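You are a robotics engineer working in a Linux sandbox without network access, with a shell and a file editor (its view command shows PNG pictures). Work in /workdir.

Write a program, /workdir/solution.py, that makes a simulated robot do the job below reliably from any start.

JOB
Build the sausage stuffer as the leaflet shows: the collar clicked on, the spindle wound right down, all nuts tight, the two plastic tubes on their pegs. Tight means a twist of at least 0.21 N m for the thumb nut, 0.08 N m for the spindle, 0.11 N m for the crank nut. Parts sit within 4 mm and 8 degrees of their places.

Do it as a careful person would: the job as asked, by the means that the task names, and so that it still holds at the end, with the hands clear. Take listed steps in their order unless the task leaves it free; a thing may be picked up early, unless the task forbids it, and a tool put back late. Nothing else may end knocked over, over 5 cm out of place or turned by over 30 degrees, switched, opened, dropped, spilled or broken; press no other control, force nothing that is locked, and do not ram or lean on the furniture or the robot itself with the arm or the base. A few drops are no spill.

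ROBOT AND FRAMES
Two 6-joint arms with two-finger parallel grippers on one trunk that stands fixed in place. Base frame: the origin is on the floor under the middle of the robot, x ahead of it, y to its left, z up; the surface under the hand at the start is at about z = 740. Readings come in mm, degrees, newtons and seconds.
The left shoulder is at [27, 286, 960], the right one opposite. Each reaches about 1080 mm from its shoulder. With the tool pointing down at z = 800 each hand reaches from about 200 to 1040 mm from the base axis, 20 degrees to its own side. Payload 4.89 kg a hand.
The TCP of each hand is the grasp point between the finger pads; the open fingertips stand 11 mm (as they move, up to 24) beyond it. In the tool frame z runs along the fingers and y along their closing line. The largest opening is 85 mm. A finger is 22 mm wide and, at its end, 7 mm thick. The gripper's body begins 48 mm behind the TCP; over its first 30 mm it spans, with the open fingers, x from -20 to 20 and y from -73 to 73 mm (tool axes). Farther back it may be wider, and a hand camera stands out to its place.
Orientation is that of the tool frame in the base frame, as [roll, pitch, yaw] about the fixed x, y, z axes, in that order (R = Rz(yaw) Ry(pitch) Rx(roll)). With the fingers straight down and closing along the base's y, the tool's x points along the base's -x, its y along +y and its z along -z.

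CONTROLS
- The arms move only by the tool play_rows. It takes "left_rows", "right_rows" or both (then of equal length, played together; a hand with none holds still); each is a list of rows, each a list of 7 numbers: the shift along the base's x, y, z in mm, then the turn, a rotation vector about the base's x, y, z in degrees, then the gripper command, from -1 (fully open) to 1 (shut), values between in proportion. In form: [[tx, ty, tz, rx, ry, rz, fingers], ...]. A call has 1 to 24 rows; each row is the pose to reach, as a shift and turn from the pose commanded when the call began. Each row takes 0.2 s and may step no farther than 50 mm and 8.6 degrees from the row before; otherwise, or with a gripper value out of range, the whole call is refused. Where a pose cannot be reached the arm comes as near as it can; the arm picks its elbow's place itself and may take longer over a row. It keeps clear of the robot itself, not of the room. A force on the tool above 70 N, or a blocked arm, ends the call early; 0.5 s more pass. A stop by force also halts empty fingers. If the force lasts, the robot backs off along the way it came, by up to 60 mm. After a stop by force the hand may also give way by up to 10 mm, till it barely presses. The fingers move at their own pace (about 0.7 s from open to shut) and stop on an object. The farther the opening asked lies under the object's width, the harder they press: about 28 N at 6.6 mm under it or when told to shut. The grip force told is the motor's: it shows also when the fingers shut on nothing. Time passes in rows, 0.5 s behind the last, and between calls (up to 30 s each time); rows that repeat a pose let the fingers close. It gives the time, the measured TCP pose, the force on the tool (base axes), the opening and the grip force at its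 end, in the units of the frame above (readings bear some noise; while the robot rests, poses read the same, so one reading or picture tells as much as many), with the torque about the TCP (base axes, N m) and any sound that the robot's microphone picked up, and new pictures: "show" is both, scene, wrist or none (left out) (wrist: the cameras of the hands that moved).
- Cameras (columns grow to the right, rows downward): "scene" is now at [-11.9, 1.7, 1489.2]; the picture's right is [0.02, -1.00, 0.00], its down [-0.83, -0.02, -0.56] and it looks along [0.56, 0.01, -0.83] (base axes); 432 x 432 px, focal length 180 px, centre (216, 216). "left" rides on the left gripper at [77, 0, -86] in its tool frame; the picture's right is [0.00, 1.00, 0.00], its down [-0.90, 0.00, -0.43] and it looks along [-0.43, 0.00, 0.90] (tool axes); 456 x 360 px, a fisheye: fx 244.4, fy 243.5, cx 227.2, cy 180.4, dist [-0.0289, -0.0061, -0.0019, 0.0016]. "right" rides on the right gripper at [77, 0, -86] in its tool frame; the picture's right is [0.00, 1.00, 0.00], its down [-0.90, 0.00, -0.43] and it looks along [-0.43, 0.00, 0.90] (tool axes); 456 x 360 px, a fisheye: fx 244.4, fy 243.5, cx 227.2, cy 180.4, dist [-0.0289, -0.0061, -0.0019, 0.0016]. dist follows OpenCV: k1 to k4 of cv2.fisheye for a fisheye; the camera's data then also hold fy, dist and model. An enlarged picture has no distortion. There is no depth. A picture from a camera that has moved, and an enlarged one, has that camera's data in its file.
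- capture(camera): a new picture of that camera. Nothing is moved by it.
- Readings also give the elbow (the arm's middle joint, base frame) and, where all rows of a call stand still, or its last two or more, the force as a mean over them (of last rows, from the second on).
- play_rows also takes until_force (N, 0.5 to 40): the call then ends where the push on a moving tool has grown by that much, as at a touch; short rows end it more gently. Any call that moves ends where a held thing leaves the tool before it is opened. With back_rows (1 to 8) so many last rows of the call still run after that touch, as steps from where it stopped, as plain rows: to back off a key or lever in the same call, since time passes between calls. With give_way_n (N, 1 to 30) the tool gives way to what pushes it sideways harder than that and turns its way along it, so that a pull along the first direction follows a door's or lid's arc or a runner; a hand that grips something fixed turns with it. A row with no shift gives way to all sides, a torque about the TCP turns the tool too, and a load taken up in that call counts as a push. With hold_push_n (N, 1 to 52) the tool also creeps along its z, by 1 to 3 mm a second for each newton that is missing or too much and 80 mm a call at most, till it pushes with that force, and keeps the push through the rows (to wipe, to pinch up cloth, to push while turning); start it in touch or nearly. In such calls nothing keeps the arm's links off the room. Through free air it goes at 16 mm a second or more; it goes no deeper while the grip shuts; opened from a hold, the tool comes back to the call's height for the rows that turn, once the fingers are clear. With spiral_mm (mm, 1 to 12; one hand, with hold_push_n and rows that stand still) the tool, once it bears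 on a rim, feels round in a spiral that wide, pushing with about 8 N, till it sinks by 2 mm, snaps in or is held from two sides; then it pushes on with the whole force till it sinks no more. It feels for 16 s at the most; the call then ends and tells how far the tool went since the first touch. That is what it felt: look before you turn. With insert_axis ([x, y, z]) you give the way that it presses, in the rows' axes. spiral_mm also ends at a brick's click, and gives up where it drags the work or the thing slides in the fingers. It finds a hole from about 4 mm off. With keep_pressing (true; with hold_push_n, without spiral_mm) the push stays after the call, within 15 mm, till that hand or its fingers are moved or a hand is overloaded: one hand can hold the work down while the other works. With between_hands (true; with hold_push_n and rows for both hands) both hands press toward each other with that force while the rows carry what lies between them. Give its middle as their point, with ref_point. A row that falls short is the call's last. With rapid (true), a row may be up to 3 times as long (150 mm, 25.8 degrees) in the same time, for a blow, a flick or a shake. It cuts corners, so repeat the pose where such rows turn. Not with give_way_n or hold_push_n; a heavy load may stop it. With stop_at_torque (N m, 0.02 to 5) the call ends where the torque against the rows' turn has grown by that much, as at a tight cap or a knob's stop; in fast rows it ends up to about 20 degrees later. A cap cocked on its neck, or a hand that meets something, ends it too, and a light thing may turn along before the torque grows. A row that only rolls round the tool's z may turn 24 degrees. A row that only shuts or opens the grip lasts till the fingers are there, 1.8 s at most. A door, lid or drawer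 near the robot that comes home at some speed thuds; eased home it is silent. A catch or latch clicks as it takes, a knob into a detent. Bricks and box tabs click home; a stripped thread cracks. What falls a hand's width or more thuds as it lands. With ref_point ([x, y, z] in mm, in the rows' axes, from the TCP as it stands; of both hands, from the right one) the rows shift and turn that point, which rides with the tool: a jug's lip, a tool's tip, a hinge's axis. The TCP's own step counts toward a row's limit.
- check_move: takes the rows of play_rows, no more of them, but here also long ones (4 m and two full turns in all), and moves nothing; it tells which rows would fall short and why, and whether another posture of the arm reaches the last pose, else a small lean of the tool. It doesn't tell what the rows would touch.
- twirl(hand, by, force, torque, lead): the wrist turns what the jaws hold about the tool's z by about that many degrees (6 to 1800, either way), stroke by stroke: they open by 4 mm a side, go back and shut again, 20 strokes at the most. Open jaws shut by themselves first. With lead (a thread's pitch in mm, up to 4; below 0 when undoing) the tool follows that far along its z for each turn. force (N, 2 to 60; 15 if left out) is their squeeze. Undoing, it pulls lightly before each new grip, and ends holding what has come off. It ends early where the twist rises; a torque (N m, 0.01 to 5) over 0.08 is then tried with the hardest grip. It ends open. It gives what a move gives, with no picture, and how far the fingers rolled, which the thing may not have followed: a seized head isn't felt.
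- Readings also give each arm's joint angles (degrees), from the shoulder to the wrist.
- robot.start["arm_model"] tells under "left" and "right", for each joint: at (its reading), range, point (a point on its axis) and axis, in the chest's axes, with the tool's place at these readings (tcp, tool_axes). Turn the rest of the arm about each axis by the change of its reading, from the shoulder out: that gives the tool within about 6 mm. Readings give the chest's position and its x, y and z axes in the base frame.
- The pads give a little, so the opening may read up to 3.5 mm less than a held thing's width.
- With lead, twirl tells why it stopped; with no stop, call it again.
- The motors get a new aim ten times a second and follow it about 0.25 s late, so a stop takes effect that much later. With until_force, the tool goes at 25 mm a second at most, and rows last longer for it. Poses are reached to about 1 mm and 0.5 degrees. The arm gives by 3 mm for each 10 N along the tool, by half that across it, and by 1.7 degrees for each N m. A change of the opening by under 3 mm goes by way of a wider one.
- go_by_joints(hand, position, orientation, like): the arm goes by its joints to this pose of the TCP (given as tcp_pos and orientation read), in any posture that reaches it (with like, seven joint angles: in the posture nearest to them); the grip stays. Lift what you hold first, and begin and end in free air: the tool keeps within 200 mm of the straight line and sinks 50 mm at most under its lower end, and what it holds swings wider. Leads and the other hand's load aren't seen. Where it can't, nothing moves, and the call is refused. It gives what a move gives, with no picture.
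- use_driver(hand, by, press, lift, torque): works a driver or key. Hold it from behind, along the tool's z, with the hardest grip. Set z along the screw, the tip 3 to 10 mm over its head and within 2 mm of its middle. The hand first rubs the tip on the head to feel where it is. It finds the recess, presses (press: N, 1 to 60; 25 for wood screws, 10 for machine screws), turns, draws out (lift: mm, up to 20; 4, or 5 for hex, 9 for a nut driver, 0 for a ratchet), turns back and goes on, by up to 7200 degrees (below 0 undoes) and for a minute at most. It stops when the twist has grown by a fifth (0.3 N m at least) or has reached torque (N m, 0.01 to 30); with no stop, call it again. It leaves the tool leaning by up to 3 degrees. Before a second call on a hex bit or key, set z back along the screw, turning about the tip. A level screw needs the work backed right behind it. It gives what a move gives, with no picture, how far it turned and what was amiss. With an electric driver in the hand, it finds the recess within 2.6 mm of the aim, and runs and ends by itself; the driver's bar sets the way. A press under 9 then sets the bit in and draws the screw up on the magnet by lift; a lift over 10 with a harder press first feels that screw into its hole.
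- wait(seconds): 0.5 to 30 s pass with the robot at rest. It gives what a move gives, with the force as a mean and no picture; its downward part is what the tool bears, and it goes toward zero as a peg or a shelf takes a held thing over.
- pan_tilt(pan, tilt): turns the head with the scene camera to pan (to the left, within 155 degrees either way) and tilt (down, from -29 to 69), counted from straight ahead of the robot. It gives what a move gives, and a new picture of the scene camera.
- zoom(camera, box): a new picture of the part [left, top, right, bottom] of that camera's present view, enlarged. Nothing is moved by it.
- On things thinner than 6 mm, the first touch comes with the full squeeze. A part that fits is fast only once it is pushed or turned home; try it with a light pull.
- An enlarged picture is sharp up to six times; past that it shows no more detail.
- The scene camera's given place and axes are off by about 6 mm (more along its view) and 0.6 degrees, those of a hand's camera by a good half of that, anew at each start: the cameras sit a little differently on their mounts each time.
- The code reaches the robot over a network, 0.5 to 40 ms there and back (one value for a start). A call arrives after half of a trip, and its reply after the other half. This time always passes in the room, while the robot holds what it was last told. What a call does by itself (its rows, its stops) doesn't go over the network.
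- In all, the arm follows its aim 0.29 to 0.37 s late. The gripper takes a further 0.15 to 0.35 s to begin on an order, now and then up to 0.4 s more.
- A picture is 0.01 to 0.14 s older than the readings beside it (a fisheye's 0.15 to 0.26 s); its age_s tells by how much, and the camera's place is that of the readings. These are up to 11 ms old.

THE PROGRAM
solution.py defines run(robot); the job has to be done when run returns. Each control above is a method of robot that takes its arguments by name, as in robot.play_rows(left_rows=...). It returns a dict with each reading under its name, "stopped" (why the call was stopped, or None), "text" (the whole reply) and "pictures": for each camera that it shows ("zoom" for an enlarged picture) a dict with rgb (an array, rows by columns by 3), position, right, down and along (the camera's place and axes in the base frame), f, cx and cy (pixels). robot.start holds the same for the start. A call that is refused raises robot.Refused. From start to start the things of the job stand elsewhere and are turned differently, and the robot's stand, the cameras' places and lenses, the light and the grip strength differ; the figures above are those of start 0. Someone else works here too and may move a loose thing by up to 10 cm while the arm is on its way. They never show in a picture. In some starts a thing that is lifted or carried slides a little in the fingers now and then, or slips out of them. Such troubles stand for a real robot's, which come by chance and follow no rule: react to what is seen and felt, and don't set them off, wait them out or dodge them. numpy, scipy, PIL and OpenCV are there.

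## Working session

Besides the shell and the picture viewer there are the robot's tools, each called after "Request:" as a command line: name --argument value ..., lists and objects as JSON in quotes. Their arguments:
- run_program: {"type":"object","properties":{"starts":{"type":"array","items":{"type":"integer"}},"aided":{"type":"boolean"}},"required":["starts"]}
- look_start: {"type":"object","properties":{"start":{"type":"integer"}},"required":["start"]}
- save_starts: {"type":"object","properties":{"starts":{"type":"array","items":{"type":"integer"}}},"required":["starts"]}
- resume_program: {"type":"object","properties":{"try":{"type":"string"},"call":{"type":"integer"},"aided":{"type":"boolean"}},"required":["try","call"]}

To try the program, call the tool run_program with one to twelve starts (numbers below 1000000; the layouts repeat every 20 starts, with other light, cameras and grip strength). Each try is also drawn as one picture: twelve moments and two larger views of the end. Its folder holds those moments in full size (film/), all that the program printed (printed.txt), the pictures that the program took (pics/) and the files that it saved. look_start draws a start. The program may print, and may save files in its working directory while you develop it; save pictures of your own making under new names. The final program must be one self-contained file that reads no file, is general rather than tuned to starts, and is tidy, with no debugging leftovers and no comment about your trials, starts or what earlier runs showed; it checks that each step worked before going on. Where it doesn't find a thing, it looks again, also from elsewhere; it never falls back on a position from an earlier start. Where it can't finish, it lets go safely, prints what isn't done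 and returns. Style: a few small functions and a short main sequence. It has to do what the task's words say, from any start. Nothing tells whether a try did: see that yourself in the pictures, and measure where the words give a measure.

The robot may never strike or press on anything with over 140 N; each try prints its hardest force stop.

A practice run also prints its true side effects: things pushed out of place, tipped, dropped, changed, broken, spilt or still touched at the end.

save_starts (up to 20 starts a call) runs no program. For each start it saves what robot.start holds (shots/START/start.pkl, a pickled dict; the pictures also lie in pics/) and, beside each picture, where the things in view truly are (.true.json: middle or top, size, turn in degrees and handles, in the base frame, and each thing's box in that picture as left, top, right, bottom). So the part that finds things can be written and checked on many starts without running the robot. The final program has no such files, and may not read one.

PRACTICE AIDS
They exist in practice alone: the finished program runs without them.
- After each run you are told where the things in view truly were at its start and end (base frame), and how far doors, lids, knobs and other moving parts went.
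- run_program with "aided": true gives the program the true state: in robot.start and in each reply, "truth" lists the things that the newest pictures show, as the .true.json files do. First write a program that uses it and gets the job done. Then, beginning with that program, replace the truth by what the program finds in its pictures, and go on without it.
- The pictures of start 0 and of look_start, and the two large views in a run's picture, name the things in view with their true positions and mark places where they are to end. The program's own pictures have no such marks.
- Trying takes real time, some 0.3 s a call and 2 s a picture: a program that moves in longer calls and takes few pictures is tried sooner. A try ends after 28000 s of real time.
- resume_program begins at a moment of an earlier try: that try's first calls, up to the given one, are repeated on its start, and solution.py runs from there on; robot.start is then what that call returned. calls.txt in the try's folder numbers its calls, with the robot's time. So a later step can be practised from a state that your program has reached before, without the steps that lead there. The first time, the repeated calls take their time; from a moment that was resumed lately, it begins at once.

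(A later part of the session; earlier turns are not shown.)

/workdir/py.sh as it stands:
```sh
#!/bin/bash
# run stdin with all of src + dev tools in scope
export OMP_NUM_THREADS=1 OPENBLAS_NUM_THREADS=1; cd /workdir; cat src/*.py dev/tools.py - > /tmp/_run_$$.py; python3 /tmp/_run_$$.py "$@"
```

```bash
cd /workdir && cat src/i_work.py; cat dev/t_deck.py
```

```text
# ---------------------------------------------------------------- taking and putting

ATTEMPTS = 20
HELD = np.array([2, 0.5, 0.8, 0.7, 3, 2])
IN_BARREL = (PISTON, SEAL, PLATE, COLLAR)


class Crowded(Trouble):
    """Other things leave no room for the fingers."""


def entered(part, pose, places):
    """The place, if any, on whose way in the part already is."""
    for place in sorted(places, key=lambda place: angle(place.pose[:3, 0], pose[:3, 0])):
        aside, tilt = place.misfit(pose)
        if place.final and aside < 6 and tilt < 15 and -5 < place.height(pose) < place.entry - 2:
            return place
    return None


def near_seat(bench, part, pose):
    """Guesses at the pose of a part that was last seen at or above its place; none if it was seen elsewhere."""
    seat = min(seats(bench, part), key=lambda place: angle(place.pose[:3, 0], pose[:3, 0]))
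    if seat.misfit(pose)[0] < 30 and -5 < seat.height(pose) < (np.inf if part.pose is None else seat.entry):
        return [seat.above(height) for height in np.unique([0, 4, 8, seat.drop])]
    return []


def examine(bench, part, guesses, needed):
    """Looks from near by at where the part is thought to be. Returns the views, and whether they show it."""
    part.pose, middle = guesses[0], apply(guesses[0], part.model.middle)
    sunk = part.model in IN_BARREL and near_seat(bench, part, part.pose)
    hand = bench.use(bench.side_of(middle, part.side))
    hand.asked = max(hand.asked, 40)
    views = bench.look_around(hand, middle, part.model.radius + 18, *((18, (-60, 60)) if sunk else (32,)))
    return views, bool(views) and bench.measure(hand, part, views, guesses, needed)


def locate(bench, part):
    """Measures the part, and searches for it if it is not where it was. Returns the views that show it."""
    known = [] if part.pose is None else [part.pose]
    part.last_seen = [*known, part.last_seen][0]
    likely = near_seat(bench, part, part.last_seen) + known
    inside = near_seat(bench, part, seats(bench, part)[0].pose)
    doubted, part.doubted = part.doubted, False
    for guesses in filter(None, itertools.chain([likely], bench.search(part, part.last_seen), [inside])):
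        same_spot = norm((guesses[0] - part.last_seen)[:3, 3]) < 25
        views, seen = examine(bench, part, guesses, CLEAR if doubted and same_spot else SEEN)
        bench.unsure = [] if seen else [*bench.unsure, (part.model, guesses[0])]
        if seen:
            return views
    part.pose = None
    raise Trouble("it is nowhere to be seen")


def in_view(thing, view, others):
    return len(visible_contour(thing.model, thing.pose, view, others)[0]) > 30


def approach(bench, part, places):
    """Brings a hand to just short of the best grip on the part. Returns the hand, the grip and the tool's goal."""
    side, whole, part.pose = bench.side_of(part.pose[:3, 3], part.side), bench.terrain(), squared(part)
    for hand in map(bench.use, (side, -side)):
        for (tool, grip), _ in approaches(hand, bench.terrain(part), part, places):
            skin = apply(tool, gripper(round(grip.opening)).skin)
            back = next((back for back in range(35, 200, 10) if whole.room(skin - back * tool[:3, 2], 5) > 8), 35)
            hand.asked = grip.opening
            if route := hand.route(tool @ shift(z=-back), whole, tool, shift(z=40) @ tool):
                grip.cost += 2
                hand.follow(route)
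                part.pose = tool @ inv(grip.pose)
                return hand, grip, back
    raise Crowded("there is no room to grip it")


def take(bench, part, views, places):
    """Grips the part so that it can be brought to one of the places. Returns the hand that holds it."""
    hand, grip, back = approach(bench, part, places)
    view = hand.view(apply(part.pose, part.model.middle), part.model.radius + 15)
    others, part.doubted = bench.shapes(part), True
    if in_view(part, view, others) and fit(part.model, part.pose, [view], others, HELD / 10, (1,))[1] < SEEN:
        raise Trouble("it has been moved")
    part.pose, _ = fit(part.model, part.pose, [*views, view], others, reaches=(1.5, 0.8, 0.4))
    goal = part.pose @ grip.pose
    before = goal @ shift(z=-back)
    way = [*between(hand.pose, before), *between(before, goal, 5), *between(goal, goal @ shift(z=grip.grope), 1)]
    if not hand.play(way, until_force=TOUCH) and norm(step_to(hand.pose, goal)[:3]) > 3.5:
        raise Trouble("the fingers met something on the way to it")
    hand.fingers(grip.holding)
    if abs(hand.opening - grip.width) > min(4.5, 0.6 * grip.width):
        raise Trouble("the fingers missed it")
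    offset = step_to(hand.pose, goal)[:3] @ hand.pose[:3, :3]
    part.in_hand, part.pose = shift(offset[0], 0, offset[2]) @ inv(grip.pose), None
    part.tries, part.doubted, grip.cost = 0, False, grip.cost - 2
    hand.load, hand.grip, hand.held, hand.snapped = part, grip, hand.opening, False
    return hand


def held_pose(hand):
    return hand.pose @ hand.load.in_hand


def check_load(bench, hand):
    """Measures how the part sits in the fingers, where it may have slid down or swung."""
    def fitted(slide, lean):
        pivot = shift(z=fingertip(hand.opening) - 5)
        guess = hand.pose @ shift(*slide * down) @ pivot @ turn("y", lean) @ inv(pivot) @ part.in_hand
        pose, support = fit(part.model, guess, [view], bench.shapes(), HELD, (2, 1, 0.6, 0.3), hand.pose[:3, :3])
        return support - 0.04 * bool(slide) - 0.04 * bool(lean) - abs(lean) / 500, pose

    part, down = hand.load, -hand.pose[2, :3] * (1, 0, 1)
    view = hand.view(apply(held_pose(hand), part.model.middle), part.model.radius + 20)
    view.screens.pop()
    fits = [fitted(slide, 0) for slide in range(0, 30, 4)]
    if max(support for support, _ in fits) < 0.52:
        fits += [fitted(slide, lean) for slide in range(0, 30, 5) for lean in range(-56, 57, 8) if lean]
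    support, pose = max(fits, key=lambda found: found[0])
    if support > SEEN:
        swing, part.in_hand = norm(step_to(held_pose(hand), pose)[3:]), inv(hand.pose) @ pose
        if swing > 7:
            part.tries += bool(part.pitch)
            raise Trouble("it has swung in the fingers")


def check_host(bench, hand):
    """Measures where the thing stands that is to guide the part in the hand."""
    host = hand.load.host
    view = hand.view(apply(host.pose, host.model.middle), host.model.radius + 10)
    if not in_view(host, view, bench.shapes(host)):
        return
    pose, support = fit(host.model, host.pose, [view], bench.shapes(host), ON_TABLE * (1, 1, 1, 1, 1, 0.01))
    if support < 0.6 * SEEN or norm((pose - host.pose)[:3, 3]) > 4:
        bench.follow_base(hand)
        raise Trouble("the base has been moved")
    if host.model is PISTON:
        host.pose = pose


def draw_out(bench, hand):
    """Slides a part that lies under the steel tube out from under it, by the shortest way."""
    frame = bench.base.pose @ bench.part(STEEL_TUBE).seat
    up, aside, along = apply(inv(frame) @ held_pose(hand), hand.load.model.skin).T
    below, in_line = (up < -8) & (along > 25) & (along < 92), np.abs(aside) < 16
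    if bench.part(STEEL_TUBE).placed and (below & in_line).any():
        way = min([(0, 92 - along[below & in_line].min()), (16 - aside[below].min(), 0), (-16 - aside[below].max(), 0)],
                  key=norm)
        hand.slide(frame[:3, 1:3] @ way + 2 * UP, 3, until_force=TOUCH)


def hover(bench, hand, places):
    """Lifts the part and brings it to just short of the best of the places, which it returns."""
    part, terrain = hand.load, bench.terrain()
    if terrain.room(hand.skin(hand.pose), 5) < 15:
        draw_out(bench, hand)
        hand.follow(between(hand.pose, shift(z=30) @ hand.pose, 10))
    for (tool, place), _ in destinations(hand, terrain, hand.grip, part.in_hand, with_slack(part, places)):
        if route := hand.route(shift(z=26) @ place.above(place.entry + 12) @ inv(part.in_hand), terrain, tool):
            break
    else:
        raise Trouble("there is no room to put it down")
    hand.follow(route)
    if place.final:
        check_host(bench, hand)
        place.pose = min((seat.pose for seat in seats(bench, part)), key=lambda pose: norm(step_to(pose, place.pose)))
    check_load(bench, hand)
    hand.settle(place.above(place.entry + 5) @ inv(part.in_hand), part.in_hand[:3, 3], place.out)
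    return place


def feed(hand, place):
    """Feeds the part in, slowly at both ends of the way, and feels for the way where it bears on a rim."""
    def left(mark):
        return place.height(held_pose(hand)) - mark

    end = place.drop if place.final and place.drop else -2.5
    for mark, pace in ((place.entry - 4, 1.5), (place.drop + 5, 5), (end, 1.5)):
        for near_enough in (3.5, 5.5, 7.5, None):
            if near_enough is None or place.misfit(held_pose(hand))[0] > 7:
                hand.slide(-left(place.entry + 10) * place.out, 10)
                raise Trouble("it does not go in")
            if left(max(mark, end)) < 1 or hand.slide(-left(max(mark, end)) * place.out, pace, until_force=TOUCH):
                break
            if left(place.drop) < near_enough - bool(hand.load.pitch) or not place.final:
                return
            hand.press(-place.out, 9, 2, spiral_mm=4)


def let_go(hand, place):
    part = hand.load
    part.pose, hand.load = place.pose, None
    if not place.final:
        part.lain += (apply(part.pose, part.model.middle)[:2],)
    hand.fingers(hand.grip.parting)


def withdraw(hand, way=35):
    hand.slide(-way * hand.pose[:3, 2], 12)


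def click(hand):
    """Pushes the collar home. Tells whether it has snapped on or, unheard, lifts the piston at a light pull."""
    hand.slide(-12 * UP, 1.2, until_force=TOUCH)
    if hand.snapped:
        return True
    hand.slide(7 * UP, 3)
    hand.fingers(hand.asked)
    weight = -hand.force[2]
    hand.slide(-12 * UP, 1.2, until_force=2 * TOUCH)
    return hand.snapped or weight > 1.3


def screw(hand, place):
    """Starts the thread and winds the part down until it is tight."""
    part = hand.load
    hand.roll(-165, hold_push_n=3)
    hand.roll(160, hold_push_n=3, stop_at_torque=0.05)
    height = place.height(held_pose(hand))
    if height > place.drop + 1.5 and hand.slide(10 * UP, 2, until_force=TOUCH):
        raise Trouble("its thread does not take")
    let_go(hand, place)
    for _ in range(8):
        upright = turn("z", heading(hand.pose[:, 0]) + 180) @ DOWN
        hand.settle(shift(*apply(place.above(height), hand.grip.pose[:3, 3])) @ upright)
        rolled, tight = hand.twirl(by=360 if part.pitch > 4 else 900, force=15, lead=min(part.pitch, 4),
                                   torque=part.torque)
        height = max(height - part.pitch * rolled / 360, 0)
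        if tight or not rolled:
            return tight
    return False


def put(bench, hand, places):
    """Brings the part in the hand to one of the places and makes it fast there."""
    part = hand.load
    part.tries += 1
    place = entered(part, held_pose(hand), places) or hover(bench, hand, places)
    feed(hand, place)
    if place.final and not place.drop:
        hand.press(-place.out, 10)
    if place.final and part.pitch:
        part.fast = screw(hand, place)
    else:
        part.fast = place.final and (part.model is not COLLAR or click(hand))
        let_go(hand, place)
    withdraw(hand)


def is_seated(bench, part):
    seat = seats(bench, part)[0]
    aside, tilt = seat.misfit(part.pose)
    return aside < 4 and tilt < 8 + part.sag and -3 < seat.height(part.pose) < 4 + part.sag / 4


def bed_down(bench, seal):
    """Waggles the piston under a seal that is in the barrel until it lies flat. Tells whether it does."""
    piston = bench.part(PISTON)
    guesses = near_seat(bench, seal, seal.last_seen if seal.pose is None else seal.pose)
    for lift in (15, 45, 45, 0) if guesses else ():
        views, seen = examine(bench, seal, guesses, CLEAR)
        if seen and is_seated(bench, seal):
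            return True
        if lift:
            hand = take(bench, piston, views, seats(bench, piston))
            hand.follow([shift(3 * np.cos(a), 3 * np.sin(a), 4 + lift * np.sin(a / 12)) @ hand.pose
                         for a in np.linspace(0, 12 * np.pi, 48)] + [shift(z=4) @ hand.pose])
            put(bench, hand, seats(bench, piston))
    return False


def recover(bench):
    """Frees the empty hands after a step has gone wrong."""
    bench.troubles += 1
    for hand in bench.hands.values():
        if not hand.load:
            with contextlib.suppress(Trouble):
                hand.fingers(min(hand.opening + 7, 85))
                if bench.terrain().room(hand.skin(hand.pose), 8) < 20:
                    withdraw(hand)


def set_aside(bench, part):
    views, places = locate(bench, part), sidings(bench, part)
    put(bench, take(bench, part, views, places), places)


def make_room(bench, part):
    """Sets aside the nearest loose neighbour that can be gripped."""
    for other in neighbours(bench, part):
        with contextlib.suppress(Crowded):
            return set_aside(bench, other)
    raise Trouble("there is no room to grip it")


def advance(bench, part):
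    """Takes the part one move nearer to its place, unless it is seen to sit there already."""
    if not bench.holder():
        wanted = part
        for lost in (other for other in bench.parts if other.pose is None and other is not part):
            locate(bench, lost)
        if part.tries > 2 and part.host is not bench.base:
            examine(bench, part.host, [part.host.pose], SEEN)
        try:
            for wanted in in_the_way(bench, part):
                set_aside(bench, wanted)
            wanted, part.placed = part, part.model is SEAL and bed_down(bench, part)
            if not part.placed:
                views = locate(bench, part)
                part.placed = is_seated(bench, part) and part.fast
            if part.placed:
                return
            take(bench, part, views, seats(bench, part) + sidings(bench, part))
        except Crowded:
            make_room(bench, wanted)
            return
    load = bench.holder().load
    its_turn = load.placed or (load is part and part.tries < 2)
    put(bench, bench.holder(), (seats(bench, load) if its_turn else []) + sidings(bench, load))


def install(bench, part):
    """Takes a part to its place, by way of a better spot if need be. Tells whether it sits there."""
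    part.placed = False
    for _ in range(ATTEMPTS):
        try:
            advance(bench, part)
        except (Trouble, bench.robot.Refused) as trouble:
            print(f"Trouble with the {part.name}: {trouble}.")
            recover(bench)
        if part.placed:
            return True
    return False


def prepare(bench):
    for hand in bench.hands.values():
        bench.park(hand)
    bench.overlook()
    for side in SIDES:
        bench.calibrate(bench.use(side))
        bench.survey(bench.use(side))
    bench.fence(bench.boards[-1].pose, 575, 430)
    bench.unsure = []


def finish(bench):
    """Puts down what is still held and takes the hands clear."""
    for _ in range(3):
        try:
            if hand := bench.holder():
                put(bench, hand, sidings(bench, hand.load))
            for hand in bench.hands.values():
                bench.park(hand)
            return
        except (Trouble, bench.robot.Refused):
            recover(bench)


def run(robot):
    bench = Bench(robot)
    try:
        prepare(bench)
        if all(install(bench, part) for part in bench.parts):
            install(bench, bench.part(FORK))    # nothing holds the fork down, so it is looked at again
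    except Exception as error:
        print(f"Had to stop: {error!r}.")
    finish(bench)
    if missing := [part.name for part in bench.parts if not part.placed]:
        print("Not done:", ", ".join(missing))
K=int(sys.argv[1]); b=snap('033_start530',K); part=b.parts[K]
class Cave(Terrain):
    def __init__(s,shapes,table):
        super().__init__(shapes,table)
        class M: pass
        low=[]
        for m,p in shapes:
            q=apply(p,m.skin); o=M(); o.skin=q[q[:,2]<table+135]; low.append((o,np.eye(4)))
        s.floor=Terrain(low,table)
    def room(s,pts,margin):
        lo=pts[:,2]<s.table+125
        return min(s.floor.room(pts[lo],margin) if lo.any() else 999,super().room(pts[~lo],margin) if (~lo).any() else 999)
ter=b.terrain(part); cave=Cave(b.shapes(part),b.table); rng=np.random.default_rng(1)
def feasible(t,gs):
    for a in part.turns:
        tw=part.pose@turn('z',a)
        for g in gs:
            T=tw@g.pose
            if leaning(T)<np.inf and grounding(t,T,g.opening)==0 and crowding(t,T,g.opening,g.width)<np.inf and any(strain(h,t,T,60*UP)<np.inf for h in b.hands.values()): return 1
    return 0
gs=[g for g in part.grips if g.opening-g.width<8]
res=[];t0=time.time()
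while len(res)<70 and time.time()-t0<170:
    x,y=rng.uniform(-112,112),rng.uniform(-118,118); on=abs(x)<90 and abs(y)<96
    part.pose=b.base.pose@shift(x,y,16 if on else 0)
    if cave.floor.room(apply(part.pose,part.model.skin),1)<-0.6: continue
    f=feasible(ter,gs); c=f or feasible(cave,gs)
    res.append((round(x),round(y),on,f,c))
print(part.name,len(res),'deck',sum(r[2] for r in res),'none',sum(not r[3] for r in res),'none even in cave',sum(not r[4] for r in res))
print([(r[0],r[1],'cave' if r[4] else 'NO') for r in res if not r[3]])
```

```bash
cd /workdir && cat dev/slips.py; cat dev/log.py; cat dev.py; cat dev/t_why.py; cat dev/each.sh
```

```text
import re,glob,pickle,numpy as np
n=0
for f in sorted(glob.glob('runs/0[23]*/log.txt')):
    L=open(f).read().split('\n'); 
    if not any('===== 12' in l or '===== 11' in l for l in L): continue
    n+=1
    try: base=list(pickle.load(open(f[:-7]+'snaps.pkl','rb')).values())[0]['state']['poses'][0]
    except Exception: continue
    step=''
    for i,l in enumerate(L):
        if '=====' in l: step=l.split('=====')[1].strip()
        if 'TROUBLE' in l and 'slipped' in l:
            m=re.search(r'-> \[\s*(\S+)\s+(\S+)\s+([\d.]+)',L[i-1]); p=np.array([float(x) for x in m.groups()])
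            s=next((re.search(r'-> \[\s*(\S+)\s+(\S+)\s+([\d.]+)',x) for x in L[i:i+80] if 'SEARCH' in x),None)
            q=np.array([float(x) for x in s.groups()]) if s else p*np.nan
            loc=lambda p:np.round((np.linalg.inv(base)@np.r_[p,1])[:3])
            print(f[5:-8],step,'at',loc(p),'found',loc(q))
print(n)
import pickle,time,sys,re,os
np.set_printoptions(precision=1,suppress=True,linewidth=200)
LOG=[]; FITS=[]; STATE={'t':0,'n':0,'bench':None,'f':None}
def log(*a):
    if STATE['f'] is None: STATE['f']=open('log.txt','w')
    print(f"{STATE['n']:4d} {STATE['t']:6.1f}",*a,file=STATE['f'],flush=True)
KNOWN=re.compile(r'^(t|(left|right)_(tcp_pos|orientation|wrist_force|torque|opening|grip_force|joint angles|elbow)|chest \w+|head pan, tilt|stopped|truth):.*$',re.M)
class Spy:
    def __init__(s,r): s.r=r; s.start=r.start; s.Refused=r.Refused
    def __getattr__(s,name):
        def call(**kw):
            rep=getattr(s.r,name)(**kw); STATE['n']+=1; STATE['t']=rep.get('t',STATE['t'])
            if name=='twirl' and 'fingers rolled' not in rep:
                log('KEYS',list(rep)); rep['fingers rolled']=float(re.search(r'fingers rolled: (\S+)',rep['text'])[1])
            if name=='check_move':
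                if 'short' in rep['text']: log('    check',rep['text'][:110])
            elif name not in('zoom','capture'):
                h=kw.get('hand') or ('left' if 'left_rows' in kw else 'right'); rows=kw.get(h+'_rows')
                opt={k:(np.round(v,2).tolist() if not isinstance(v,str) else v) for k,v in kw.items() if not k.endswith('_rows') and k!='hand'}
                extra=' '.join(l for l in KNOWN.sub('',rep['text']).split('\n') if l.strip() and 'joints allow' not in l)
                log('   ',name if name!='play_rows' else f'{len(rows)}r {np.array(rows[-1][:6])}',h[0],opt or '','->',np.array(rep[h+'_tcp_pos']),'F',np.array(rep[h+'_wrist_force']),'w',rep[h+'_opening'],rep[h+'_grip_force'],('STOP '+str(rep['stopped'])) if rep['stopped'] else '',extra[:400])
            return rep
        return call
def model_name(m):
    return next((k for k,v in globals().items() if v is m),'?')
def jpg(a): return cv2.imencode('.jpg',a[...,::-1],[1,93])[1].tobytes()
_fit=fit
def fit(model,pose,views,others=(),*a,**k):
    p,s=_fit(model,pose,views,others,*a,**k); caller=sys._getframe(1).f_code.co_name
    d=step_to(pose,p)
    if 'axes' in k: d=np.r_[d[:3]@k['axes'],d[3:]@k['axes']]
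    log(f'fit#{len(FITS)}',caller,model_name(model),'sup %.2f'%s,'moved',d,'at',p[:3,3],'tilt %.1f'%angle(p[:3,2],UP))
    FITS.append(dict(model=model_name(model),start=pose,pose=p,support=s,caller=caller,others=[(model_name(m),q) for m,q in others],args=a,kw=k,views=[keep(v) for v in views]))
    return p,s
VIEWS={}
WIDTHS={}; _gripper=gripper
def gripper(w): m=_gripper(w); WIDTHS[id(m)]=w; return m
def keep(v):
    if not hasattr(v,'key'):
        v.key=len(VIEWS); VIEWS[v.key]=dict(picture={**v.picture,'rgb':jpg(v.rgb)},screens=[(WIDTHS[id(m)],q) for m,q in v.screens[:1]])
    VIEWS[v.key].update(pose=v.pose,f=v.f); return v.key
def dump(): pickle.dump((FITS,VIEWS),open('fits.pkl','wb'))
_View_init=View.__init__
def snapshot(b):
    return dict(table=b.table,poses=[t.pose for t in (b.base,b.leaflet,b.boards[1],b.boards[-1])],parts=[(p.pose,p.placed) for p in b.parts],hands={s:(h.error,h.white) for s,h in b.hands.items()})
def restore(b,s):
    b.table=s['table']; b.unsure=[]
    for t,p in zip((b.base,b.leaflet,b.boards[1],b.boards[-1]),s['poses']): t.pose=p
    for t,(p,d) in zip(b.parts,s['parts']): t.pose,t.placed=p,d
    for k,(e,w) in s['hands'].items(): b.hands[k].error,b.hands[k].white=e,w
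def traced(f):
    def g(*a,**k):
        names=[x.name for x in a if isinstance(x,Thing)]; c=time.process_time()
        log('>',f.__name__,*names)
        try: return f(*a,**k)
        except Trouble as e:
            if not getattr(e,'told',0): log('TROUBLE',f.__name__,e); e.told=1
            raise
    return g
for _n in TRACE if 'TRACE' in globals() else ('bed_down','locate','approach','take','hover','feed','click','screw','put','set_aside','recover','check_host','finish','draw_out'):
    if _n in globals(): globals()[_n]=traced(globals()[_n])
_install=install; SNAPS={}
_approach=approach
def approach(bench,part,places):
    r=_approach(bench,part,places); T=part.pose@r[1].pose
    log('grip cost %.1f lean %.0f open %.0f back %d room %.0f'%(r[1].cost,angle(T[:3,2],-UP),r[1].opening,r[2],12/np.exp(crowding(bench.terrain(part),T,r[1].opening,r[1].width)/3)),r[0].name); return r
_hover=hover
def hover(bench,hand,places):
    r=_hover(bench,hand,places); log('place',r.pose[:3,3],'final' if r.final else 'ASIDE %.0f'%r.cost,'lean %.0f'%angle(hand.pose[:3,2],-UP),'misfit %.1f %.1f'%r.misfit(held_pose(hand))); return r
_feed=feed
def feed(hand,place):
    r=_feed(hand,place); log('fed to %.1f'%place.height(held_pose(hand))); return r
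_find=Bench.find
def find(self,part,rests,views,clues,middle,reach):
    _find(self,part,rests,views,clues,middle,reach)
    if not any(m is CLUTTER for m,_ in self.unsure): log('SEARCH',part.name,middle,reach,'->',apply(part.pose,part.model.middle),'tilt %.0f'%angle(part.pose[:3,2],UP))
Bench.find=find
_coloured=coloured
def coloured(*a):
    r=_coloured(*a)
    if not r: log('NOT COLOURED')
    return r
ATTEMPTS=OPT.get('attempts',ATTEMPTS)
class Enough(BaseException): pass
def install(bench,part):
    k=bench.parts.index(part)
    if k<OPT.get('first',0) or k in OPT.get('skip',()): return True
    if k not in SNAPS: SNAPS[k]=dict(n=STATE['n']+OPT.get('call',0),state=snapshot(bench),start={k:v for k,v in STATE['start'].items() if k!='truth'})
    if k>OPT.get('last',99): raise Enough
    t,c=STATE['t'],time.process_time(); log('=====',k,part.name)
    try: r=_install(bench,part)
    except Exception:
        import traceback; log('CRASH',traceback.format_exc()); raise
    if part.pose is not None:
        e=inv(seats(bench,part)[0].pose)@part.pose
        log('done' if r else 'FAILED',part.name,e[:3,3],'tilt %.1f'%angle(e[:3,2],UP),'%.0fs cpu %.0f'%(STATE['t']-t,time.process_time()-c))
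    return r or OPT.get('goon',False)
_prepare=prepare
def prepare(bench):
    STATE['bench']=bench
    if 'state' in OPT: restore(bench,OPT['state'])
    else: _prepare(bench)
    log('prepared cpu %.0f rss %d'%(time.process_time(),__import__('resource').getrusage(0).ru_maxrss//1024))
_run=run
def run(robot):
    import traceback
    spy=Spy(robot); spy.start=dict(robot.start)
    if 'state' in OPT:
        spy.start.update(arm_model=OPT['arm_model'],pictures={})
        for n in ('left','right'):
            T=shift(*spy.start[n+'_tcp_pos'])@turn('xyz',*spy.start[n+'_orientation'])@OPT['mount'][n]
            spy.start['pictures'][n]={**OPT['lens'][n],'rgb':np.zeros((360,456,3),np.uint8),'position':T[:3,3],'right':T[:3,0],'down':T[:3,1],'along':T[:3,2]}
    STATE['start']={**spy.start,'pictures':{n:{k:v for k,v in p.items() if k!='rgb'} for n,p in spy.start['pictures'].items()}}
    try: _run(spy)
    except Enough: pass
    except Exception as e:
        tb=traceback.extract_tb(e.__traceback__)
        print('CRASH',repr(e)[:300],[(f.name,f.lineno) for f in tb][-6:]); log('CRASH',traceback.format_exc())
    dump(); pickle.dump(SNAPS,open('snaps.pkl','wb'))
    print('t %.0f cpu %.0f rss %d'%(STATE['t'],time.process_time(),__import__('resource').getrusage(0).ru_maxrss//1024))
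#!/usr/bin/env python3
"""dev.py [first=K] [last=K] [skip=(..)] [resume=RUN] [extra=file]: instrumented solution.py"""
import sys,glob,pickle,base64,zlib
import numpy as np
from scipy.spatial.transform import Rotation
opt=dict(a.split('=') for a in sys.argv[1:]); resume=opt.pop('resume',None); extra=opt.pop('extra',None)
opt={k:eval(v) for k,v in opt.items()}
if resume:
    s=pickle.load(open(f'/workdir/runs/{resume}/snaps.pkl','rb'))[opt['first']]; st=s['start']; mount={}
    for n in ('left','right'):
        T=np.eye(4); T[:3,3]=st[n+'_tcp_pos']; T[:3,:3]=Rotation.from_euler('xyz',st[n+'_orientation'],degrees=True).as_matrix()
        p=st['pictures'][n]; C=np.eye(4); C[:3,3]=p['position']; C[:3,:3]=Rotation.from_matrix(np.column_stack([p['right'],p['down'],p['along']])).as_matrix()
        mount[n]=np.linalg.inv(T)@C
    opt.update(state=s['state'],arm_model=st['arm_model'],mount=mount,lens=st['pictures'],call=s['n']); print('resume at call',s['n'])
text=''.join(open(f).read() for f in sorted(glob.glob('/workdir/src/*.py')))
if extra: text+='\n\n'+open(extra).read()
text+=f'\n\nimport pickle,base64,zlib\nOPT=pickle.loads(zlib.decompress(base64.b64decode({base64.b64encode(zlib.compress(pickle.dumps(opt)))!r})))\n'+open('/workdir/dev/log.py').read()
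open('/workdir/solution.py','w').write(text); compile(text,'solution.py','exec'); print(len(text.splitlines()),'lines')
b=snap('033_start520',11); F=fits('033_start520'); part=b.parts[11]; part.pose=F[458]['pose']; hand=b.hands[-1]
part.pose=squared(part); ter=b.terrain(part)
print('in base frame',apply(inv(b.base.pose),part.pose[:3,3]))
def count(gs,ter):
    out=[]
    for a in part.turns:
        for g in gs:
            T=part.pose@turn('z',a)@g.pose
            if leaning(T)<np.inf and grounding(ter,T,g.opening)==0 and (c:=crowding(ter,T,g.opening,g.width))<np.inf:
                out.append((round(c,1),round(angle(T[:3,2],-UP)),round(heading(-T[:3,2])),g.opening,np.round(apply(inv(T),part.pose[:3,3]+1.5*UP)-(0,0,fingertip(21)),1).tolist(),round(strain(hand,ter,T,60*UP),1)))
    return sorted(out)
print(count(part.grips,ter)[:5])
more=leaned(21,(0,0,1.5),90,cost=8)
print('more leans',count(more,ter)[:8])
print('no bridge',count(more,b.terrain(part,b.parts[9]))[:8])
#!/bin/bash
# each.sh script run... : one process a run, two at a time
cd /workdir; s=$1; shift; printf '%s\n' "$@" | xargs -P2 -I{} bash -c "timeout 200 ./py.sh {} < $s 2>&1 | tail -40"
```

```bash
cd /workdir && for r in runs/03[0-3]_*; do grep -E "TROUBLE" $r/log.txt | cut -c5-120 | sed "s|^|$(basename $r) |" ; done | grep -v "no room to grip" | head -120
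```

```text
030_start420  1777.5 TROUBLE take the fingers met something on the way to it
030_start420  1905.3 TROUBLE locate it is nowhere to be seen
030_start428   203.1 TROUBLE hover it has slipped out of the fingers
030_start429   286.1 TROUBLE take it has been moved
030_start432   349.0 TROUBLE feed it does not go in
030_start432   420.1 TROUBLE feed it does not go in
030_start432   510.1 TROUBLE feed it does not go in
030_start432   582.0 TROUBLE feed it does not go in
030_start432   643.0 TROUBLE feed it does not go in
030_start432   715.6 TROUBLE feed it does not go in
030_start432   826.9 TROUBLE feed it does not go in
030_start432   894.9 TROUBLE feed it does not go in
030_start432  1007.6 TROUBLE feed it does not go in
030_start432  1119.1 TROUBLE feed it does not go in
030_start434   680.8 TROUBLE hover it has slipped out of the fingers
030_start438  1537.7 TROUBLE take the fingers missed it
030_start438  1660.7 TROUBLE locate it is nowhere to be seen
030_start439   231.5 TROUBLE take it has been moved
030_start443   626.3 TROUBLE feed it does not go in
032_start502   454.4 TROUBLE hover it has slipped out of the fingers
032_start502  1075.2 TROUBLE hover it has slipped out of the fingers
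032_start502  1528.7 TROUBLE take the right hand fell short of its aim
032_start502  1547.5 TROUBLE take the right hand fell short of its aim
032_start502  1569.6 TROUBLE take the right hand fell short of its aim
032_start505   193.4 TROUBLE take it has been moved
032_start505   463.2 TROUBLE hover it has slipped out of the fingers
032_start505  1534.6 TROUBLE hover it has slipped out of the fingers
032_start506   155.5 TROUBLE hover it has slipped out of the fingers
032_start506   678.4 TROUBLE hover it has slipped out of the fingers
032_start507   377.1 TROUBLE hover it has slipped out of the fingers
032_start515  1475.7 TROUBLE take it has been moved
032_start517   278.7 TROUBLE hover it has slipped out of the fingers
032_start517   577.4 TROUBLE take it has been moved
032_start517  1061.5 TROUBLE hover it has slipped out of the fingers
033_start520   832.9 TROUBLE hover it has slipped out of the fingers
033_start528   196.8 TROUBLE take it has been moved
033_start529  1474.8 TROUBLE hover it has swung in the fingers
033_start532  1424.2 TROUBLE hover it has swung in the fingers
033_start534  1426.3 TROUBLE hover it has swung in the fingers
033_start538   340.1 TROUBLE take it has been moved
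033_start539   155.1 TROUBLE hover it has slipped out of the fingers
033_start539   248.6 TROUBLE hover it has slipped out of the fingers
033_start539  1338.1 TROUBLE hover it has slipped out of the fingers
```

```bash
cd /workdir && timeout 300 python3 dev/slips.py; for r in 033_start529 033_start532 033_start534; do echo == $r; grep -n -B12 -A3 "swung" runs/$r/log.txt | grep -v "fit#.*fitted" | cut -c1-190 | tail -8; grep -E "=====|swung" runs/$r/log.txt | grep -B1 swung; done
```

```text
022_start15 15 crank at [ -1.  -2. 233.] found [nan nan nan]
022_start2 3 piston at [103. 345. 129.] found [102. 344.   9.]
025_start207 15 crank at [ 175. -328.   57.] found [ 174. -325.   23.]
025_start212 0 barrel at [ -89. -216.  280.] found [ -80. -252.   51.]
025_start213 1 steel tube at [-131.   36.  115.] found [-129.  118.   12.]
025_start213 9 bridge at [  38. -198.  215.] found [  42. -232.   26.]
026_start213 18 black tube at [  67. -420.  117.] found [  16. -477.   42.]
027_start301 12 thumb nut at [-22. -17. 217.] found [-109. -156.   16.]
027_start301 14 spindle at [ -21. -397.  125.] found [ -21. -397.   58.]
027_start301 18 black tube at [ -12. -163.  284.] found [  26. -244.   50.]
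027_start303 9 bridge at [   5. -240.   72.] found [   7. -239.   26.]
027_start303 18 black tube at [ -34. -136.  274.] found [  40. -191.   20.]
027_start305 12 thumb nut at [ -1.  59. 237.] found [-52. -21.  31.]
027_start306 3 piston at [ 91. 318. 289.] found [ 92. 334.  54.]
027_start306 12 thumb nut at [ -65. -222.  177.] found [-153. -292.   15.]
027_start318 5 seal plate at [-33. 434. 229.] found [-33. 435.  16.]
027_start318 14 spindle at [   1. -350.  125.] found [   0. -350.   58.]
030_start428 1 steel tube at [-148.  186.   74.] found [-136.  185.   28.]
030_start434 9 bridge at [   2. -216.   72.] found [   3. -215.   26.]
032_start502 5 seal plate at [  4. 336. 220.] found [ -2. 348.  26.]
032_start502 13 thumb nut at [  22. -110.  207.] found [  63. -241.   15.]
032_start505 5 seal plate at [ 26. 134. 223.] found [ 27. 209.  27.]
032_start505 16 crank nut at [-122. -168.   78.] found [-124. -169.   17.]
032_start506 0 barrel at [ 47. 118. 279.] found [ 49. 140.  50.]
032_start506 8 spacer at [ -1. -74. 331.] found [ 108. -143.    0.]
032_start507 4 seal at [-19. 244. 254.] found [-19. 195.  20.]
032_start517 2 fork at [-57.   4. 255.] found [-46. 120.  14.]
032_start517 9 bridge at [   7. -227.   71.] found [   6. -227.   26.]
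033_start520 11 washer at [   9. -121.  204.] found [-12. -93.  18.]
033_start539 0 barrel at [ 50. 157. 280.] found [ 52. 168.  53.]
033_start539 1 steel tube at [-128.  170.   73.] found [-119.  169.   26.]
033_start539 14 spindle at [ -55. -408.  125.] found [ -55. -408.   58.]
62
== 033_start529
1070: 610 1474.8 TROUBLE hover it has swung in the fingers
1071- 610 1474.8 > recover
1072- 611 1481.4     2r [0. 0. 0. 0. 0. 0.] l  -> [ 398.9  520.1 1088.9] F [-0.2 -0.2 -0.1] w 46.9 0.1  left_mean force: [0.02, 0.09, 0.02] right_mean force: [-0.01, 0.2, -0.15]
1073- 611 1481.4 > put
 594 1447.8 ===== 16 crank nut
 610 1474.8 TROUBLE hover it has swung in the fingers
== 033_start532
1077: 615 1424.2 TROUBLE hover it has swung in the fingers
1078- 615 1424.2 > recover
1079- 616 1429.9     2r [0. 0. 0. 0. 0. 0.] l  -> [ 400.1  520.2 1089.2] F [-0.5  0.  -0.3] w 47.1 0.1  left_mean force: [-0.14, -0.12, -0.05] right_mean force: [-0.09, -0.02, -0.02]
1080- 616 1429.9 > put
 599 1398.4 ===== 16 crank nut
 615 1424.2 TROUBLE hover it has swung in the fingers
== 033_start534
1050: 598 1426.3 TROUBLE hover it has swung in the fingers
1051- 598 1426.3 > recover
1052- 599 1435.0     2r [0. 0. 0. 0. 0. 0.] l  -> [ 400.5  519.5 1088.6] F [-0.2  0.2 -0.4] w 47.2 0.1  left_mean force: [0.1, 0.15, 0.02] right_mean force: [0.12, -0.16, -0.59]
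1053- 599 1435.0 > put
 562 1351.8 ===== 15 crank
 598 1426.3 TROUBLE hover it has swung in the fingers
```

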